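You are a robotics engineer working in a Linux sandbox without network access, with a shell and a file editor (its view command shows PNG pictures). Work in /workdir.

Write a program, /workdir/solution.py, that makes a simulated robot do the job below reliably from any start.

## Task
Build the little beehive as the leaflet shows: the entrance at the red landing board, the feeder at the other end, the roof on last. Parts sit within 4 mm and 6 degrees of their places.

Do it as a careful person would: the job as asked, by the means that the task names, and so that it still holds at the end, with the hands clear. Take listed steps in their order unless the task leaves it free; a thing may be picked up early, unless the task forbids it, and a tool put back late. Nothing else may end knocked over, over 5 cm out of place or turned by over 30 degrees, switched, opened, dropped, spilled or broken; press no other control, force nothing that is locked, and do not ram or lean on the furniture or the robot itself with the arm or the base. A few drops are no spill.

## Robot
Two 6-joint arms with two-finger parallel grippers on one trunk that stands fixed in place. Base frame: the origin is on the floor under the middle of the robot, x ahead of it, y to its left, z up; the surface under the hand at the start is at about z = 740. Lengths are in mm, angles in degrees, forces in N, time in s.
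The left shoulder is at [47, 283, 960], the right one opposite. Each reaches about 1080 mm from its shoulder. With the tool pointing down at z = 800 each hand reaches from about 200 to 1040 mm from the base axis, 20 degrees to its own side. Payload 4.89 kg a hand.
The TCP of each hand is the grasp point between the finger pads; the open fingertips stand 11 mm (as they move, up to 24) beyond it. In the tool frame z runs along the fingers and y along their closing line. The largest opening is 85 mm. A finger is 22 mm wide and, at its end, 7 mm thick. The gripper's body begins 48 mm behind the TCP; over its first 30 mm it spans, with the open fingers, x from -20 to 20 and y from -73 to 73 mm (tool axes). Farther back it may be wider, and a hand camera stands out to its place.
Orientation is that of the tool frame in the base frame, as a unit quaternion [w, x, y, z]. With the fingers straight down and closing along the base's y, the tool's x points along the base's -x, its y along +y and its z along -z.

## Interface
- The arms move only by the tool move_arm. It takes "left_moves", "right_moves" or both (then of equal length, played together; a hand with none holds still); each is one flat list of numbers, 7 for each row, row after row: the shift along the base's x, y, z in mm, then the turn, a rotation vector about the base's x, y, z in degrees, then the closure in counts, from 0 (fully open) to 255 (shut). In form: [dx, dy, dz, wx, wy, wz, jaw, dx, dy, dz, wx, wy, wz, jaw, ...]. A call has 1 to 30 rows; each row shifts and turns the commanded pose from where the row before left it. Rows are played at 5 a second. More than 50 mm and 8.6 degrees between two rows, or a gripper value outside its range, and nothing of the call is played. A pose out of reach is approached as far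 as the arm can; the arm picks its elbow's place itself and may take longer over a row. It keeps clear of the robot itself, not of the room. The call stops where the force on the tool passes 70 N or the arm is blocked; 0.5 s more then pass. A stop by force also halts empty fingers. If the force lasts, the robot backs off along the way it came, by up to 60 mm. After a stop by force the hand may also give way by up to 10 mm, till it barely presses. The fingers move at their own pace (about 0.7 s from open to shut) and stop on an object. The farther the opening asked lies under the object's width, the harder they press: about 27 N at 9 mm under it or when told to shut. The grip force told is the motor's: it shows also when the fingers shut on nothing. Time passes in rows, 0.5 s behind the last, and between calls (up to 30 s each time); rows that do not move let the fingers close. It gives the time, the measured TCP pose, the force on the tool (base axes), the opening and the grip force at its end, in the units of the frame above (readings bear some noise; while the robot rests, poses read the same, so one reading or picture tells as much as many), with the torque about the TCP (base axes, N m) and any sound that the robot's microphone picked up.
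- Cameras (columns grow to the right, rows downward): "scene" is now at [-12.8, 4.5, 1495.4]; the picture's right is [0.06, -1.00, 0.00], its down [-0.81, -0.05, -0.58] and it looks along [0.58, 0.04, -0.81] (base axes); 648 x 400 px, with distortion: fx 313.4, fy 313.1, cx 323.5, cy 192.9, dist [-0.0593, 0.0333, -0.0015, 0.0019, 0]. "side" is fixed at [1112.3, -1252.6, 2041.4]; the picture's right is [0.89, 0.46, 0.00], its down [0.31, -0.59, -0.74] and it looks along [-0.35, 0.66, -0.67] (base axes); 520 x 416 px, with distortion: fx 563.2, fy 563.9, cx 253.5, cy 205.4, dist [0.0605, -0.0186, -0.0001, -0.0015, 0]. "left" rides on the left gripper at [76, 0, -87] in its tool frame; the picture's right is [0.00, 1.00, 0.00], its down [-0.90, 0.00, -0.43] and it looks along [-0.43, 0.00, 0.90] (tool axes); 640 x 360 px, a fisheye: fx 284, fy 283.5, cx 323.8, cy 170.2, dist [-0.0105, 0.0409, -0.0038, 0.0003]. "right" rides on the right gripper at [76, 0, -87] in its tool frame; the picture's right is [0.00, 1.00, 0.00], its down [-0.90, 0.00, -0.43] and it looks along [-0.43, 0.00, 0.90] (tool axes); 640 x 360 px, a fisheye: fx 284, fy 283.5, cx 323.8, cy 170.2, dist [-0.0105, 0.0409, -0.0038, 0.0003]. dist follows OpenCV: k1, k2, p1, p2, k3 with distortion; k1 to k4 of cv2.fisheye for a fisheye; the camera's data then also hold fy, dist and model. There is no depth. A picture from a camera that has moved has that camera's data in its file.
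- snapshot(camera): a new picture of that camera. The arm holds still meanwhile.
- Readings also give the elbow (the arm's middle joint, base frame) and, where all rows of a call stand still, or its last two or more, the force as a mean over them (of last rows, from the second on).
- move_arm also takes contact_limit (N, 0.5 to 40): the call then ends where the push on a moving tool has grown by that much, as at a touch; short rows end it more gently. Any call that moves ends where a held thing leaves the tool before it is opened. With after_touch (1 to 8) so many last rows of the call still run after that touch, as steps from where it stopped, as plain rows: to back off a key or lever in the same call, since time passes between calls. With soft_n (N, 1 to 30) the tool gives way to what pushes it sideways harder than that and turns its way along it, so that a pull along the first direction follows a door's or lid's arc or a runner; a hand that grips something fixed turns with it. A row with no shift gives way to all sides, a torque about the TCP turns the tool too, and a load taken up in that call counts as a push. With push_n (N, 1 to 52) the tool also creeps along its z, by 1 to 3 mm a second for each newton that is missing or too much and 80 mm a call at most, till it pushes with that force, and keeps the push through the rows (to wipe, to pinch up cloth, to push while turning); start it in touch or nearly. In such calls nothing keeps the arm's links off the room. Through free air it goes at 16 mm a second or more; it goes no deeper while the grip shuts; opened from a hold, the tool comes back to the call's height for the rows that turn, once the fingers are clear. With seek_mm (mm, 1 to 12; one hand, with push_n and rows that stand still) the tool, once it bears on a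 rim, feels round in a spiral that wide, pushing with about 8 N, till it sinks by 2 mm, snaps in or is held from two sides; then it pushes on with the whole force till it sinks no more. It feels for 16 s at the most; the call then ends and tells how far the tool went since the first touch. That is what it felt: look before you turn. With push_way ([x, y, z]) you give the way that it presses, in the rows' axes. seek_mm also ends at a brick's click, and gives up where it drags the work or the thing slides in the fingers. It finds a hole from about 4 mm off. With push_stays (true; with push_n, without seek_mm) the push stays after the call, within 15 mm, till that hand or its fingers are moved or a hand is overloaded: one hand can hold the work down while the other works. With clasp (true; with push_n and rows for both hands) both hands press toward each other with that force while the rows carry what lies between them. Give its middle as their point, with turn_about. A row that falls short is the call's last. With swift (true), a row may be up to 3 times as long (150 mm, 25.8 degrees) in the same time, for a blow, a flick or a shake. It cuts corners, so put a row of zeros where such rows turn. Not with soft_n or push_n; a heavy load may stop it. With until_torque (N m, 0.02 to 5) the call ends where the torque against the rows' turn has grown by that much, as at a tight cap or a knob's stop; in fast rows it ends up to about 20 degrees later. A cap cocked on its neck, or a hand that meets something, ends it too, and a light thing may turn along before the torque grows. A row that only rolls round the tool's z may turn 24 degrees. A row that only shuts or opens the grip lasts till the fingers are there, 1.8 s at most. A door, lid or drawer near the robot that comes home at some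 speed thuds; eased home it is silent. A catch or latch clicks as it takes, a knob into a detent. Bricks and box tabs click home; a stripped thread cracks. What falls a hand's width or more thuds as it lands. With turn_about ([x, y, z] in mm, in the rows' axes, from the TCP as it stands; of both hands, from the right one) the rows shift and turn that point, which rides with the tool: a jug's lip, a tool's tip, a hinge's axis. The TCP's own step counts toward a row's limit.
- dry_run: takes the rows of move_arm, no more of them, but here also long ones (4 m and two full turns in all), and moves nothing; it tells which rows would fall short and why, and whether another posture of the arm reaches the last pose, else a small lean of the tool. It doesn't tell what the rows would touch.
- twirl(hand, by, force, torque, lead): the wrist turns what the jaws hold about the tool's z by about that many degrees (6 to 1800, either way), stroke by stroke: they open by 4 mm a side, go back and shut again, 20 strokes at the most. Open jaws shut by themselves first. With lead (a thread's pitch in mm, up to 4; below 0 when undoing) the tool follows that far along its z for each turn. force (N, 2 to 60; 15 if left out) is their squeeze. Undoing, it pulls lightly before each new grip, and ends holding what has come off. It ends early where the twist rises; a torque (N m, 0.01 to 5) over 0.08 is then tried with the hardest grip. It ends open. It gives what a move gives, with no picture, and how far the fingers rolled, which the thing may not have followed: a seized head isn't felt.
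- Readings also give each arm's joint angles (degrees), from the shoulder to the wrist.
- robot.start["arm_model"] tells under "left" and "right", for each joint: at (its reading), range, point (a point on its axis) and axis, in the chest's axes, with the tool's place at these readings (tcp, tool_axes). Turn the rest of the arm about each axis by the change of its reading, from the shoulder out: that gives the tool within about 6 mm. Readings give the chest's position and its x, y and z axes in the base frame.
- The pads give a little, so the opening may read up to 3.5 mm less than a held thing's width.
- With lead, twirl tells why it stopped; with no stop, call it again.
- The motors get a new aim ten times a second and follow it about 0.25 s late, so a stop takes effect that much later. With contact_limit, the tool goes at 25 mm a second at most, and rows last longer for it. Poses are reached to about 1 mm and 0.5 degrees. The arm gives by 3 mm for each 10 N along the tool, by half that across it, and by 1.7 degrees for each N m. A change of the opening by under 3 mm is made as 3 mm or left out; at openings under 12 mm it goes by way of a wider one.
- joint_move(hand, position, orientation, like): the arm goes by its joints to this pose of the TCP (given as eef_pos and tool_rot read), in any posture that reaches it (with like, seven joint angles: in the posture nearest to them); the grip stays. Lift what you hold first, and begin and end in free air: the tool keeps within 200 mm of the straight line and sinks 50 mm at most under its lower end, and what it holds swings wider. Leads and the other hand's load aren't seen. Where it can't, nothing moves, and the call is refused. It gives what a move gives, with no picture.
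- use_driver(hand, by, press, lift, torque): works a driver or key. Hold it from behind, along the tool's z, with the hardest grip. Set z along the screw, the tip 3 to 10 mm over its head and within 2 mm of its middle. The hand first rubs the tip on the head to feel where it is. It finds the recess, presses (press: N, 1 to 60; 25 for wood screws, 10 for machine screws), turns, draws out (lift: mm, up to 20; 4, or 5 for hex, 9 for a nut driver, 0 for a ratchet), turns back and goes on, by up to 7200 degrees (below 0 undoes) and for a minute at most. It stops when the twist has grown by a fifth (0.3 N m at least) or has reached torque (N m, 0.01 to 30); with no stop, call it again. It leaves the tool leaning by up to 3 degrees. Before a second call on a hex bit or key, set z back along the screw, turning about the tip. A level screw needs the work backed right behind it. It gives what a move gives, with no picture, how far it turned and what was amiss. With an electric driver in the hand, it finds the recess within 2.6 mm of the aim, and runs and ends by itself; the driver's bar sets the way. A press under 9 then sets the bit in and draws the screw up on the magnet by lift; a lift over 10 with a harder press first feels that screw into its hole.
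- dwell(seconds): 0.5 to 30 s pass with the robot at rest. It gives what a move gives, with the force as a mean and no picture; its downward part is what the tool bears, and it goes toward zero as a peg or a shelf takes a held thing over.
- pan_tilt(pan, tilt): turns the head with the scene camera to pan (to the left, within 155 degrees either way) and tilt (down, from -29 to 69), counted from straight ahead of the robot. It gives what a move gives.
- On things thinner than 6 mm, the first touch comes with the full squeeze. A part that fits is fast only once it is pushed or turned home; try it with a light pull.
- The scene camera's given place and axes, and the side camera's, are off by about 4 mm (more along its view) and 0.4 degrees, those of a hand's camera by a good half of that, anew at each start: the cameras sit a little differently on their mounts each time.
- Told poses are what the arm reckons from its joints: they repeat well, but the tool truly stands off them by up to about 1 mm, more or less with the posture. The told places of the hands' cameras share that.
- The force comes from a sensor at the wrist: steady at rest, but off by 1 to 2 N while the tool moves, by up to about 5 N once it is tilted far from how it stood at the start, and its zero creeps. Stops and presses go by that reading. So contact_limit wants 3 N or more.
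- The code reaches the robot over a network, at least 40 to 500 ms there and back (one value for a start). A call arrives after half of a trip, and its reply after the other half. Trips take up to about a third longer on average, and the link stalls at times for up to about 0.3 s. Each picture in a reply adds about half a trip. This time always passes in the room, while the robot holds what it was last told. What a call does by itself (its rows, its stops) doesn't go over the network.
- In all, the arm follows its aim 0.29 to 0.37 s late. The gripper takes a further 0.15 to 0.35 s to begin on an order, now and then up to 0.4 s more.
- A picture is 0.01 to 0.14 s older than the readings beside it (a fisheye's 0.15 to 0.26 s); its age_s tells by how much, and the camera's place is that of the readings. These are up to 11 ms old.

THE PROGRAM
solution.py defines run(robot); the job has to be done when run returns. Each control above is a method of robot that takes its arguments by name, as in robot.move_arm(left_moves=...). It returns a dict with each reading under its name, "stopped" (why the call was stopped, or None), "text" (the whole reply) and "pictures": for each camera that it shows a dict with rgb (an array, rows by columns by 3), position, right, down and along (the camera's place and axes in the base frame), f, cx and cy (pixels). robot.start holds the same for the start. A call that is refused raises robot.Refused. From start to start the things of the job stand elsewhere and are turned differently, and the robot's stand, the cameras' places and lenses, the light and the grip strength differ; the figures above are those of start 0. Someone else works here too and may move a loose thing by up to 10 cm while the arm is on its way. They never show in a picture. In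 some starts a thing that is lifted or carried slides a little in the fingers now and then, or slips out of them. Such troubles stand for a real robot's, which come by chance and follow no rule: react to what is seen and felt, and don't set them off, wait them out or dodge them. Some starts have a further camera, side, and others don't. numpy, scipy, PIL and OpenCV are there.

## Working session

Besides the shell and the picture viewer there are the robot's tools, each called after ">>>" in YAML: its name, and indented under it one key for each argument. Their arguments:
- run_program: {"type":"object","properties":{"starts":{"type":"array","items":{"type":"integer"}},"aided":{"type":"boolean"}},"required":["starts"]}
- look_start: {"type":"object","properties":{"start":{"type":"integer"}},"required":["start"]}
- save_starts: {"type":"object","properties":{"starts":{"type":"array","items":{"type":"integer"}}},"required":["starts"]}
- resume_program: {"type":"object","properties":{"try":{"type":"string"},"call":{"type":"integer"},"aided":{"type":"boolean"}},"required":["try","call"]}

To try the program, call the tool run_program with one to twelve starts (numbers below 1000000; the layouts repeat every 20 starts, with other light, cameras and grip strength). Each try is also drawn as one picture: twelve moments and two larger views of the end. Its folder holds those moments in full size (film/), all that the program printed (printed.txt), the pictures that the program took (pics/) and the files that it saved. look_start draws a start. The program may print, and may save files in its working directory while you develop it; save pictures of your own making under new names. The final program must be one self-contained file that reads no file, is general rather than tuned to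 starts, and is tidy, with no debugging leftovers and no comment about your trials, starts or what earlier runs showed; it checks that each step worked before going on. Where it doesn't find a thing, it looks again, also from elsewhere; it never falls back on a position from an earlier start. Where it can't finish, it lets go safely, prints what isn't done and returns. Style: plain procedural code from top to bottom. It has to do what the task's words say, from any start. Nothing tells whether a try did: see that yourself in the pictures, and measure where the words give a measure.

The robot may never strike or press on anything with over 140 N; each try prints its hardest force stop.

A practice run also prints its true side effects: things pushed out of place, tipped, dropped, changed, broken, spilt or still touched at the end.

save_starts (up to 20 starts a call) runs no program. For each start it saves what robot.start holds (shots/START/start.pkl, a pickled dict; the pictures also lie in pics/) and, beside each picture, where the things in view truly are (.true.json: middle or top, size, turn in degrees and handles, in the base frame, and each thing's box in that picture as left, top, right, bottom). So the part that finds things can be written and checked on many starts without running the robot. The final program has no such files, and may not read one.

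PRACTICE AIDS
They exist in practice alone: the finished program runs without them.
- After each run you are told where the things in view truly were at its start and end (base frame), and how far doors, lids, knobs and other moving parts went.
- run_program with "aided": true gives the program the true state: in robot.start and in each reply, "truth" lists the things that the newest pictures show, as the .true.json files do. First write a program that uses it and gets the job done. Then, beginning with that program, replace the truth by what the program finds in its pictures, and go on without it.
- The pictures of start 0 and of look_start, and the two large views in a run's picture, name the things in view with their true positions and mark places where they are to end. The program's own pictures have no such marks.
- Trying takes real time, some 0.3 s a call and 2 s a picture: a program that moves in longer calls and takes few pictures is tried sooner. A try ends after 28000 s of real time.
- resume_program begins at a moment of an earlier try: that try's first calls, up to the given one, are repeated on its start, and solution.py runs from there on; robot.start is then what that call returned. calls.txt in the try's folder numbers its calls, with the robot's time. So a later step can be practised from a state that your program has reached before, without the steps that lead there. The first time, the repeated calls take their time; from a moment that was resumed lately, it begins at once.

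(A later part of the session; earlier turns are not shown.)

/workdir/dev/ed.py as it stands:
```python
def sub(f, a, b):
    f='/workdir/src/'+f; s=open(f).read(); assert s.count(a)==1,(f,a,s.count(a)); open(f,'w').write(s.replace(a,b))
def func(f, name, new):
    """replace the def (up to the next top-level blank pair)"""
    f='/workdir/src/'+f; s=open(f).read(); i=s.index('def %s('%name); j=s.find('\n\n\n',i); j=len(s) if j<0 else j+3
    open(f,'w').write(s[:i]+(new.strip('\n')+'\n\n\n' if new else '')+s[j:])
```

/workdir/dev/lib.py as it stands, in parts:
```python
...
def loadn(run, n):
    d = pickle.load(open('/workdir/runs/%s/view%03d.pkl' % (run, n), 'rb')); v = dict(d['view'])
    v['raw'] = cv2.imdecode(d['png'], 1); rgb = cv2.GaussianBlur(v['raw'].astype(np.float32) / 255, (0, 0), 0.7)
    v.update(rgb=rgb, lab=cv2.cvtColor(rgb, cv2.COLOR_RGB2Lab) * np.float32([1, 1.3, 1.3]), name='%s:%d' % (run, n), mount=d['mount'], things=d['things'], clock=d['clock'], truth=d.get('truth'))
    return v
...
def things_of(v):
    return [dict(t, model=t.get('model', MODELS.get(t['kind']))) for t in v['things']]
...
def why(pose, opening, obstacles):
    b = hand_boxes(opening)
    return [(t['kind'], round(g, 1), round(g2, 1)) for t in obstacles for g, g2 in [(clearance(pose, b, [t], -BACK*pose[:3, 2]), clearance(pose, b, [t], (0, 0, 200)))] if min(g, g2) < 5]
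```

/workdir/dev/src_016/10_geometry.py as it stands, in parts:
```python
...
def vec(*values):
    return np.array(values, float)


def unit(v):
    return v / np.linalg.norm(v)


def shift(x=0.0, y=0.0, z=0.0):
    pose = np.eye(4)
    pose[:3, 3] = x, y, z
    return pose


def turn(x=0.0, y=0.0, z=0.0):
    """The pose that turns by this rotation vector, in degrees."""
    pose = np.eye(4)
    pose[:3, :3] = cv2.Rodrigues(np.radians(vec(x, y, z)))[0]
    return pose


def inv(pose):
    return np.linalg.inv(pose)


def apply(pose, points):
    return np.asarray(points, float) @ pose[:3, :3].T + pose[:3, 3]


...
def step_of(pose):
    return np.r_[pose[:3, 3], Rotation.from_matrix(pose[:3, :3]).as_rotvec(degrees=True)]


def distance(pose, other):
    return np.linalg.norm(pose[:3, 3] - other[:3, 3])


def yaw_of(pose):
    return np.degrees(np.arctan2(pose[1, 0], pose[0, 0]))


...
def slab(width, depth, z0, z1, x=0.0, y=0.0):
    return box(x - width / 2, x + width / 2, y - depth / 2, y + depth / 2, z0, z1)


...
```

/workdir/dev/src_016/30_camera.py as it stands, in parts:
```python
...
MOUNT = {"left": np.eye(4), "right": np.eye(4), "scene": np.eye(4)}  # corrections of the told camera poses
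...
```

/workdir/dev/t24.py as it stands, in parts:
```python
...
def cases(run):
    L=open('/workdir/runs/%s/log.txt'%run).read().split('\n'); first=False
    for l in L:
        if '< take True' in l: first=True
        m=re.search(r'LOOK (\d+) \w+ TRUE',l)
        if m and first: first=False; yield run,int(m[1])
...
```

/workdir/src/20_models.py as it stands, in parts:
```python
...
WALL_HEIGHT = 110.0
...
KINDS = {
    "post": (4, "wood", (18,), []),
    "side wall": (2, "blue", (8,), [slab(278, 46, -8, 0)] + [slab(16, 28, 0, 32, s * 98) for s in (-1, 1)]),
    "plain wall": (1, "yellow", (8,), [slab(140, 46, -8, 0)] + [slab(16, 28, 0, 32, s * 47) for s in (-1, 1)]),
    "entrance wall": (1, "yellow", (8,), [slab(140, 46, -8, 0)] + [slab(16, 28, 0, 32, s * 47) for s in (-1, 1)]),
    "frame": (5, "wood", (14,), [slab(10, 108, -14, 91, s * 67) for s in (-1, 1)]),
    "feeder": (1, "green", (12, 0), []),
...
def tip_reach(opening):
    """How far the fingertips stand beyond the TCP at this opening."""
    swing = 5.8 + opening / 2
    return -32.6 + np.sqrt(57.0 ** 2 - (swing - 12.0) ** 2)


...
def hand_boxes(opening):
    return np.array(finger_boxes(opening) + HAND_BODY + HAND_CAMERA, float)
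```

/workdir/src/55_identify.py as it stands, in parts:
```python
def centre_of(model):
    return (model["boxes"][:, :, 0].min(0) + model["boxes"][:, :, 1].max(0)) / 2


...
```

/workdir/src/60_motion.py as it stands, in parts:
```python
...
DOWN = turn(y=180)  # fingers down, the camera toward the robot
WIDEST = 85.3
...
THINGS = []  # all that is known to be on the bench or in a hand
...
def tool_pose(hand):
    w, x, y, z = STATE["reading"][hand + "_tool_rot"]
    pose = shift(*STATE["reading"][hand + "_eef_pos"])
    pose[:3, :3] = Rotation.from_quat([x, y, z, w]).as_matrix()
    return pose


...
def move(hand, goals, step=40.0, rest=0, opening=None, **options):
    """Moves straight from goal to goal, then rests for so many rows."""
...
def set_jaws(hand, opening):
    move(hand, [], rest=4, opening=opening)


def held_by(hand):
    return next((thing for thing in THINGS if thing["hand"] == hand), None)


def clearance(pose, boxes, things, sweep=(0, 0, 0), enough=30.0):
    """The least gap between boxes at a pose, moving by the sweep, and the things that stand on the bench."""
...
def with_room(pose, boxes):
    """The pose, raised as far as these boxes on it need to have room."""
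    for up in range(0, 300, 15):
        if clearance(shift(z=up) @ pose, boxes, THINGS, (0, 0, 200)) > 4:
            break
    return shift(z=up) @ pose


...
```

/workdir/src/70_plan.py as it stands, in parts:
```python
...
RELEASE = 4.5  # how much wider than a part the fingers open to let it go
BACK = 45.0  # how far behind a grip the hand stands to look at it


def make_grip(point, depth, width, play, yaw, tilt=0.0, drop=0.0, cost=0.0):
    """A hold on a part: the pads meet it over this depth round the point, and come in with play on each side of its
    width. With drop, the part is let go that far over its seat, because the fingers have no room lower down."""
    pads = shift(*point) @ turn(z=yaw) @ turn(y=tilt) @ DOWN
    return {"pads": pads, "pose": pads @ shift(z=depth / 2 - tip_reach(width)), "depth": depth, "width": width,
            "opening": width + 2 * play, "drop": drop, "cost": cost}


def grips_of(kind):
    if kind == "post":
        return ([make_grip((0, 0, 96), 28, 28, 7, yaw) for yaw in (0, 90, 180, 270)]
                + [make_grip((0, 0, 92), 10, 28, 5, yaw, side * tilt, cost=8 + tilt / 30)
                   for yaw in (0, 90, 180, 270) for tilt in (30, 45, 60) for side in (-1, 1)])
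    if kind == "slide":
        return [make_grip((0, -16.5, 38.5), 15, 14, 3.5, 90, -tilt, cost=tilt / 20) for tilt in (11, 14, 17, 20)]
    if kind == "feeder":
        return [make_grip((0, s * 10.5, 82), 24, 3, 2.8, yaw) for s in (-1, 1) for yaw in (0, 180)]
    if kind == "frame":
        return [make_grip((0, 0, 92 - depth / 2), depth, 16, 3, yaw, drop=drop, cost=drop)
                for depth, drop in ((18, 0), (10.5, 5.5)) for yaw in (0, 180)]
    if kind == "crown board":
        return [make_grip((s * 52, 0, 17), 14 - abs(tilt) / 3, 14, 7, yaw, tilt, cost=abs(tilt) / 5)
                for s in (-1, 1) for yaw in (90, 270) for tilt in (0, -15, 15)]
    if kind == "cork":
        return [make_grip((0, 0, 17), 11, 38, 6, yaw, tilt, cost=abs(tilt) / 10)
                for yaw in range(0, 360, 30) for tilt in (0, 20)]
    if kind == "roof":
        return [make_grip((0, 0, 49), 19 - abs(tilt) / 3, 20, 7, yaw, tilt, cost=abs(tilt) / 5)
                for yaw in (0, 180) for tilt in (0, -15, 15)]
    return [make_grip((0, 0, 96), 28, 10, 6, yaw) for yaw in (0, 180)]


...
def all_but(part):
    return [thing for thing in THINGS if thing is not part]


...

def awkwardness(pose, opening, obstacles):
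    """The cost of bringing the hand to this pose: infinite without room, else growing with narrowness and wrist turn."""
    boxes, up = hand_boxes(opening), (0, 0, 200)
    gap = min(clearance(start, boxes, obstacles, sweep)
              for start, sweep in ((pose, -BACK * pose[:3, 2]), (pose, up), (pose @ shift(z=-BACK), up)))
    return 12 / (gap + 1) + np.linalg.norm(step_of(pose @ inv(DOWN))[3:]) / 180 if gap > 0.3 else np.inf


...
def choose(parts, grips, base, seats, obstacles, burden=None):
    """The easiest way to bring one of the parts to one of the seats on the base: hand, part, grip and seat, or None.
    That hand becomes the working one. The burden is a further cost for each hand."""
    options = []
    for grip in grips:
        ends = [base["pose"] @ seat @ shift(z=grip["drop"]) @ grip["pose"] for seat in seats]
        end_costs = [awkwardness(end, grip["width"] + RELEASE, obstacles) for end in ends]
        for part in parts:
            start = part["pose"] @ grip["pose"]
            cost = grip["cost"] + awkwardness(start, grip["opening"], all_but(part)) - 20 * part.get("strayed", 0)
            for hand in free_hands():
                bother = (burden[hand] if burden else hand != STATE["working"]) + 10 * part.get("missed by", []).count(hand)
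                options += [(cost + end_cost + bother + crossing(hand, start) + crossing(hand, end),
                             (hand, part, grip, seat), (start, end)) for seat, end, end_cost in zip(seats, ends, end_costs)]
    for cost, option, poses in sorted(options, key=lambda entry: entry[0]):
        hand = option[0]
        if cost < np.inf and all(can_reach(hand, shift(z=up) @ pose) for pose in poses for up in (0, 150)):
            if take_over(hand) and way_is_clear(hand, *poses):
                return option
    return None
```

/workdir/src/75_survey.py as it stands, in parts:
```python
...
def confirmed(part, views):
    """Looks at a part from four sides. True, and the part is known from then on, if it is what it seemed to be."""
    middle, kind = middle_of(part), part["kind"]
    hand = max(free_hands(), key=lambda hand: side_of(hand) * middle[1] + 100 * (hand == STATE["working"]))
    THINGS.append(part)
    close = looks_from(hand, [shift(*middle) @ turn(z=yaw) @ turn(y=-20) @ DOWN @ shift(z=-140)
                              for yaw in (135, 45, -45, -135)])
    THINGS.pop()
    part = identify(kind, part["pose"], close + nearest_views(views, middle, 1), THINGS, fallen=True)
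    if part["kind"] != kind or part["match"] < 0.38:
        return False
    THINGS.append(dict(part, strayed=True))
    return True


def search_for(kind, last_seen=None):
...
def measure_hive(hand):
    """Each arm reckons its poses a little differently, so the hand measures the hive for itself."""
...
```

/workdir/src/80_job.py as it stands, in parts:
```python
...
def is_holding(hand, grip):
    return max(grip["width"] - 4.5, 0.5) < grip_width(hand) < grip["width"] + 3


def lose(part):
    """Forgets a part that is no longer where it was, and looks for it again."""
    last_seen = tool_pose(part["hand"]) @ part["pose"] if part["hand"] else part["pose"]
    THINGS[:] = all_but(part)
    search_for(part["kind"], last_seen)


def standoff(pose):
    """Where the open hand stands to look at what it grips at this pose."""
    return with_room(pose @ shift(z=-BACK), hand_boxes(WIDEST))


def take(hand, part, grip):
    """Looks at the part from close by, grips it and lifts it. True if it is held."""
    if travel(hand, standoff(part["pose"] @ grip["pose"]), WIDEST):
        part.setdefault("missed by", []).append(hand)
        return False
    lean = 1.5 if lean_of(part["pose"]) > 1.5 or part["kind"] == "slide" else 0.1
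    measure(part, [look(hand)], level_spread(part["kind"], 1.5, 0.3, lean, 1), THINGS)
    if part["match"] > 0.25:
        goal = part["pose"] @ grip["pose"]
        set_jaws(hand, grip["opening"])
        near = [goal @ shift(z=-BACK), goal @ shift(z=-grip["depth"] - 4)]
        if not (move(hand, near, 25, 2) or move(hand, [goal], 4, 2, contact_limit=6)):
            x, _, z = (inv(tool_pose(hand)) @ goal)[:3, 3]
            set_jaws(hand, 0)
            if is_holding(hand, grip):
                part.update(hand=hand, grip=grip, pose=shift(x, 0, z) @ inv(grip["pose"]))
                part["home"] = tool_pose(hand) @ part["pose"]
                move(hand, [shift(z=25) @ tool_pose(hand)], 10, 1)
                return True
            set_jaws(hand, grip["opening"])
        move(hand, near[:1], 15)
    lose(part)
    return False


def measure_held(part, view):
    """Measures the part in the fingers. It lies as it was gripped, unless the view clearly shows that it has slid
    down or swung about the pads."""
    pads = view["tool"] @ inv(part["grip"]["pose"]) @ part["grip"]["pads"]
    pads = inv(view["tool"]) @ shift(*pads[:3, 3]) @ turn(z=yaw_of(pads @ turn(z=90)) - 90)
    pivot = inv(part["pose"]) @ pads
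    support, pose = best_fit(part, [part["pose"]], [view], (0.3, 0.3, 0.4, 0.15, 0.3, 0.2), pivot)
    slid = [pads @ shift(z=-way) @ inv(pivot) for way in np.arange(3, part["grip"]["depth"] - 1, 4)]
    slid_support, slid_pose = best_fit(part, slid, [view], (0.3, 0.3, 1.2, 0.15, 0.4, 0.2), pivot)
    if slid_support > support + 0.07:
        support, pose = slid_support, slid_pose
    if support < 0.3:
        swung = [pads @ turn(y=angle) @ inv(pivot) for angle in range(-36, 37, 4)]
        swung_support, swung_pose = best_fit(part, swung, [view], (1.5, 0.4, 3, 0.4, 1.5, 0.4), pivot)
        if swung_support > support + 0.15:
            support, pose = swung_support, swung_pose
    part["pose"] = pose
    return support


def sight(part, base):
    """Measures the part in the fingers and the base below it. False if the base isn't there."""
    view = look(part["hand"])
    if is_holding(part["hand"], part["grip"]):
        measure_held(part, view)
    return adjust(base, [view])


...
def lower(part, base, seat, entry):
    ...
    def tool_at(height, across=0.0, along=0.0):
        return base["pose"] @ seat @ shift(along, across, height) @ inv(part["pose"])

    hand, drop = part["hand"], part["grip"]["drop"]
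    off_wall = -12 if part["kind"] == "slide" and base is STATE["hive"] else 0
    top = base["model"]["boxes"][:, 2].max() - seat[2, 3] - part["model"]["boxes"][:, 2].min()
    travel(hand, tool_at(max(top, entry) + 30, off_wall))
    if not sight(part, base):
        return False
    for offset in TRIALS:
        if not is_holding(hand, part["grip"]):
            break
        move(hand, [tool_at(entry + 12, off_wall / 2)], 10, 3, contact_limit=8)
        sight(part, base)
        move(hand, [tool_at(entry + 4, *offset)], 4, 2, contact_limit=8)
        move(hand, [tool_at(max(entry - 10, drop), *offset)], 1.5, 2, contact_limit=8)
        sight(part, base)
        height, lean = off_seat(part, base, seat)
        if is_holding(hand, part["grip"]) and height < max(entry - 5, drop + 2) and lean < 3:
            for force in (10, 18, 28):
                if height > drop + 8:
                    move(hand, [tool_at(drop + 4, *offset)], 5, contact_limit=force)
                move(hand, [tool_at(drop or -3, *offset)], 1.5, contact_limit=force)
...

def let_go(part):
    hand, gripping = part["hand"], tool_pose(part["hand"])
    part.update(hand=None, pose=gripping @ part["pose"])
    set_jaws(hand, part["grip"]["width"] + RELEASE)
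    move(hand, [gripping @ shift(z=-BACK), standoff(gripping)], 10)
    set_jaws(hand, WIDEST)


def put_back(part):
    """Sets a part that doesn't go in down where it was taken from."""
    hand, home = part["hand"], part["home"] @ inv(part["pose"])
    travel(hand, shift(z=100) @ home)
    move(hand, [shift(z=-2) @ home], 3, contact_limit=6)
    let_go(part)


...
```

```bash
cd /workdir; rm -rf dev/src_020; cp -r src dev/src_020; cat > /tmp/e1.py <<'EOF'
exec(open('/workdir/dev/ed.py').read())
sub('20_models.py','''    "side wall": (2, "blue", (8,), [slab(278, 46, -8, 0)] + [slab(16, 28, 0, 32, s * 98) for s in (-1, 1)]),
''','')
sub('20_models.py','''    "frame": (5, "wood"''','''    "side wall": (2, "blue", (8,), [slab(278, 46, -8, 0)] + [slab(16, 28, 0, 32, s * 98) for s in (-1, 1)]),
    "frame": (5, "wood"''')
sub('70_plan.py','''BACK = 45.0  # how far behind a grip the hand stands to look at it
''','')
func('70_plan.py','make_grip','''
def make_grip(point, depth, width, play, yaw, tilt=0.0, drop=0.0, cost=0.0, slack=np.inf):
    """A hold on a part: the pads meet it over this depth round the point, and come in with play on each side of its
    width. With drop, the part is let go that far over its seat, because the fingers have no room lower down. A part
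    that slides in the fingers by more than the slack is taken anew. The hand comes from so far back."""
    pads = shift(*point) @ turn(z=yaw) @ turn(y=tilt) @ DOWN
    return {"pads": pads, "pose": pads @ shift(z=depth / 2 - tip_reach(width)), "depth": depth, "width": width,
            "opening": width + 2 * play, "drop": drop, "cost": cost, "slack": slack, "back": max(45, depth + 17)}
''')
sub('70_plan.py','''        return ([make_grip((0, 0, 96), 28, 28, 7, yaw) for yaw in (0, 90, 180, 270)]
''','''        return ([make_grip((0, 0, WALL_HEIGHT - depth / 2), depth, 28, 7, yaw, cost=cost)
                 for depth, cost in ((40, 0), (28, 2)) for yaw in (0, 90, 180, 270)]
''')
sub('70_plan.py','''        return [make_grip((0, s * 10.5, 82), 24, 3, 2.8, yaw) for s in (-1, 1) for yaw in (0, 180)]
''','''        return [make_grip((0, s * 10.5, 94 - depth / 2), depth, 3, 2.8, yaw, cost=cost)
                for depth, cost in ((32, 0), (24, 2)) for s in (-1, 1) for yaw in (0, 180)]
''')
sub('70_plan.py','''    return [make_grip((0, 0, 96), 28, 10, 6, yaw) for yaw in (0, 180)]
''','''    by_faces = [make_grip((0, 0, WALL_HEIGHT - depth / 2), depth, 10, 6, yaw, cost=cost, slack=5)
                for depth, cost in ((42, 0), (32, 2), (24, 4)) for yaw in (0, 180)]
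    by_tooth = [make_grip((0, 0, WALL_HEIGHT + 7), 22, 18.3, 1.7, yaw, side * tilt, cost=20 + tilt / 30)
                for yaw in (90, 270) for tilt in (30, 45, 60, 70) for side in (-1, 1)]
    return by_faces + by_tooth if kind == "side wall" else by_faces
''')
func('70_plan.py','awkwardness','''
def awkwardness(pose, opening, back, obstacles):
    """The cost of bringing the hand to this pose: infinite without room, else growing with narrowness and wrist turn."""
    boxes, up = hand_boxes(opening), (0, 0, 200)
    gap = min(clearance(start, boxes, obstacles, sweep)
              for start, sweep in ((pose, -back * pose[:3, 2]), (pose, up), (pose @ shift(z=-back), up)))
    return 12 / (gap + 1) + np.linalg.norm(step_of(pose @ inv(DOWN))[3:]) / 180 if gap > 0.3 else np.inf
''')
sub('70_plan.py','awkwardness(end, grip["width"] + RELEASE, obstacles)','awkwardness(end, grip["width"] + RELEASE, grip["back"], obstacles)')
sub('70_plan.py','''            cost = grip["cost"] + awkwardness(start, grip["opening"], all_but(part)) - 20 * part.get("strayed", 0)
''','''            cost = grip["cost"] + awkwardness(start, grip["opening"], grip["back"], all_but(part))
            cost -= 30 * part.get("strayed", 0)
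''')
sub('75_survey.py','''part["match"] < 0.38:''','''part["match"] < (0.38 if KINDS[kind][1] == "wood" else 0.25):''')
func('80_job.py','standoff','''
def standoff(pose, grip):
    """Where the open hand stands to look at what it grips at this pose."""
    return with_room(pose @ shift(z=-grip["back"]), hand_boxes(WIDEST))
''')
sub('80_job.py','standoff(part["pose"] @ grip["pose"])','standoff(part["pose"] @ grip["pose"], grip)')
sub('80_job.py','near = [goal @ shift(z=-BACK),','near = [goal @ shift(z=-grip["back"]),')
func('80_job.py','let_go','''
def let_go(part):
    hand, grip, gripping = part["hand"], part["grip"], tool_pose(part["hand"])
    part.update(hand=None, pose=gripping @ part["pose"])
    set_jaws(hand, grip["width"] + RELEASE)
    move(hand, [gripping @ shift(z=-grip["back"]), standoff(gripping, grip)], 10)
    set_jaws(hand, WIDEST)
''')
sub('80_job.py','''def lose(part):''','''def is_firm(part):
    grip = part["grip"]
    return is_holding(part["hand"], grip) and distance(part["pose"], inv(grip["pose"])) < grip["slack"]


def lose(part):''')
sub('80_job.py','''        if not is_holding(hand, part["grip"]):
            break
        move(hand, [tool_at(entry + 12, off_wall / 2)], 10, 3, contact_limit=8)
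        sight(part, base)
''','''        if is_firm(part):
            move(hand, [tool_at(entry + 12, off_wall / 2)], 10, 3, contact_limit=8)
            sight(part, base)
        if not is_firm(part):
            break
''')
sub('80_job.py','''            return False
        measure_hive(hand)
    put_back(part)''','''            return False
        if not is_firm(part):
            break
        measure_hive(hand)
    put_back(part)''')
func('80_job.py','measure_held','''
def measure_held(part, view):
    """Measures the part in the fingers. It lies as it was gripped, unless the view clearly shows that it has slid
    down or aside, or swung about the pads."""
    pads = view["tool"] @ inv(part["grip"]["pose"]) @ part["grip"]["pads"]
    pads = inv(view["tool"]) @ shift(*pads[:3, 3]) @ turn(z=yaw_of(pads @ turn(z=90)) - 90)
    pivot = inv(part["pose"]) @ pads
    support, pose = best_fit(part, [part["pose"]], [view], (0.3, 0.3, 0.4, 0.15, 0.3, 0.2), pivot)
    slid = [pads @ shift(z=-way) @ inv(pivot) for way in np.arange(3, part["grip"]["depth"] - 1, 4)]
    slid_support, slid_pose = best_fit(part, slid, [view], (0.3, 0.3, 1.2, 0.15, 0.4, 0.2), pivot)
    if slid_support > support + 0.07:
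        support, pose = slid_support, slid_pose
    aside = [pose @ pivot @ shift(way) @ inv(pivot) for way in (-9, -4, 4, 9)]
    aside_support, aside_pose = best_fit(part, aside, [view], (1.5, 0.3, 1.5, 0.15, 0.6, 0.2), pivot)
    if aside_support > support + 0.1:
        support, pose = aside_support, aside_pose
    if support < 0.3:
        swung = [pads @ turn(y=angle) @ inv(pivot) for angle in range(-36, 37, 4)]
        swung_support, swung_pose = best_fit(part, swung, [view], (1.5, 0.4, 3, 0.4, 1.5, 0.4), pivot)
        if swung_support > support + 0.15:
            support, pose = swung_support, swung_pose
    part["pose"] = pose
    return support
''')
EOF
python /tmp/e1.py; grep -n "BACK" src/*.py; sed -i 's/-BACK\*pose/-45*pose/' dev/lib.py
cat > dev/t40.py <<'EOF'
exec(open('/workdir/dev/t24.py').read().split("def one")[0])
_bf=best_fit; REC=[]
def best_fit(*a,**k):
    r=_bf(*a,**k); REC.append(r[0]); return r
def one(c):
    v=loadn(*c); MOUNT.update(v['mount']); THINGS[:]=things_of(v); part=held_by(v['camera'])
    if not is_h(v,part): return None
    p0=part['pose'].copy(); res=[]
    for dx,dz in ((0,0),(6,0),(-7,8)):
        T=v['tool']@p0; ax=unit(v['tool'][:3,0]*vec(1,1,0))
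        part['pose']=inv(v['tool'])@shift(*(ax*dx+vec(0,0,dz)))@T
        REC.clear(); sup=measure_held(part,v); P=v['tool']@part['pose']; cc=apply(P,centre_of(part['model']))
        res.append((cc,sup,list(REC)))
    tr=min(v['truth'],key=lambda t:np.linalg.norm(res[0][0]-t['centre']))
    ref=tr['centre'] if part['kind'] not in('cork','roof') else res[0][0]
    return c,part['kind'],[((ref-cc)@ax,(ref-cc)[2],s,r) for cc,s,r in res]
def is_h(v,part): return part and max(part['grip']['width']-4.5,.5)<v['opening']<part['grip']['width']+3
if __name__=='__main__':
    from multiprocessing import Pool
    cs=[c for r in sys.argv[1:] for c in cases(r)]
    R=[r for r in Pool().map(one,cs) if r]; pickle.dump(R,open('/tmp/t40.pkl','wb'))
    for k in KINDS:
        rs=[r for r in R if r[1]==k]
        if rs: print(k,len(rs),'rms x',[round(float(np.sqrt(np.mean([r[2][i][0]**2 for r in rs]))),1) for i in range(3)],'bad',[sum(abs(r[2][i][0])>2.5 for r in rs) for i in range(3)],'max gain aside %.2f'%max(r[2][0][3][2]-max(r[2][0][3][:2]) for r in rs))
    for r in R:
        x,z,s,rec=r[2][0]
        if abs(x)>2 or rec[2]>max(rec[:2])+.04: print(r[0],r[1],'%.1f %.1f'%(x,z),np.round(rec,2))
EOF
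time python dev/t40.py 020_start18 020_start0 020_start3 020_start17 $(cd runs; ls -d 016_*| head -4)
```

```text
post 32 rms x [0.6, 0.9, 2.2] bad [np.int64(0), np.int64(0), np.int64(5)] max gain aside 0.05
plain wall 8 rms x [0.8, 1.6, 5.3] bad [np.int64(0), np.int64(0), np.int64(1)] max gain aside 0.17
entrance wall 8 rms x [0.8, 1.2, 1.2] bad [np.int64(0), np.int64(0), np.int64(0)] max gain aside 0.03
side wall 16 rms x [0.9, 0.7, 0.9] bad [np.int64(0), np.int64(0), np.int64(0)] max gain aside 0.02
frame 35 rms x [0.5, 2.1, 1.1] bad [np.int64(0), np.int64(4), np.int64(1)] max gain aside 0.04
feeder 7 rms x [0.4, 0.5, 0.5] bad [np.int64(0), np.int64(0), np.int64(0)] max gain aside 0.02
crown board 7 rms x [0.3, 0.3, 0.3] bad [np.int64(0), np.int64(0), np.int64(0)] max gain aside 0.01
roof 7 rms x [0.0, 0.7, 2.6] bad [np.int64(0), np.int64(0), np.int64(1)] max gain aside 0.07
cork 7 rms x [0.0, 0.3, 1.9] bad [np.int64(0), np.int64(0), np.int64(2)] max gain aside 0.01
slide 8 rms x [0.6, 5.4, 2.5] bad [np.int64(0), np.int64(6), np.int64(3)] max gain aside 0.12
('020_start18', 37) post -0.4 0.1 [0.43 0.37 0.48]
('020_start18', 92) plain wall 1.0 2.0 [0.19 0.48 0.65]
('020_start18', 104) slide 0.2 0.7 [0.37 0.34 0.43]
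('020_start0', 253) roof 0.0 0.0 [0.43 0.43 0.51]
('020_start3', 30) post 0.1 0.3 [0.49 0.49 0.54]
('020_start3', 100) slide 0.1 -0.9 [0.39 0.41 0.46]
('020_start17', 104) slide 0.0 0.2 [0.4  0.31 0.47]
('016_start41', 73) slide 1.3 0.8 [0.35 0.34 0.48]
('016_start41', 88) frame 0.6 0.9 [0.59 0.57 0.64]
('016_start42', 21) post -0.1 1.8 [0.41 0.27 0.46]
('016_start42', 55) plain wall 0.5 2.8 [0.7  0.7  0.77]
('016_start43', 68) slide 0.3 -0.5 [0.44 0.45 0.49]
real	0m44.042s
user	1m22.634s
sys	0m0.565s
```

```bash
cd /workdir; cat > /tmp/e2.py <<'EOF'
exec(open('/workdir/dev/ed.py').read())
sub('70_plan.py','cost=cost, slack=5)','cost=cost, slack=depth - 14)')
sub('80_job.py','aside_support > support + 0.1:','aside_support > support + 0.13:')
EOF
python /tmp/e2.py; dev/build.sh dev/tail.py; python -m pyflakes solution.py 2>/dev/null | head
```

```text
1567 solution.py
```

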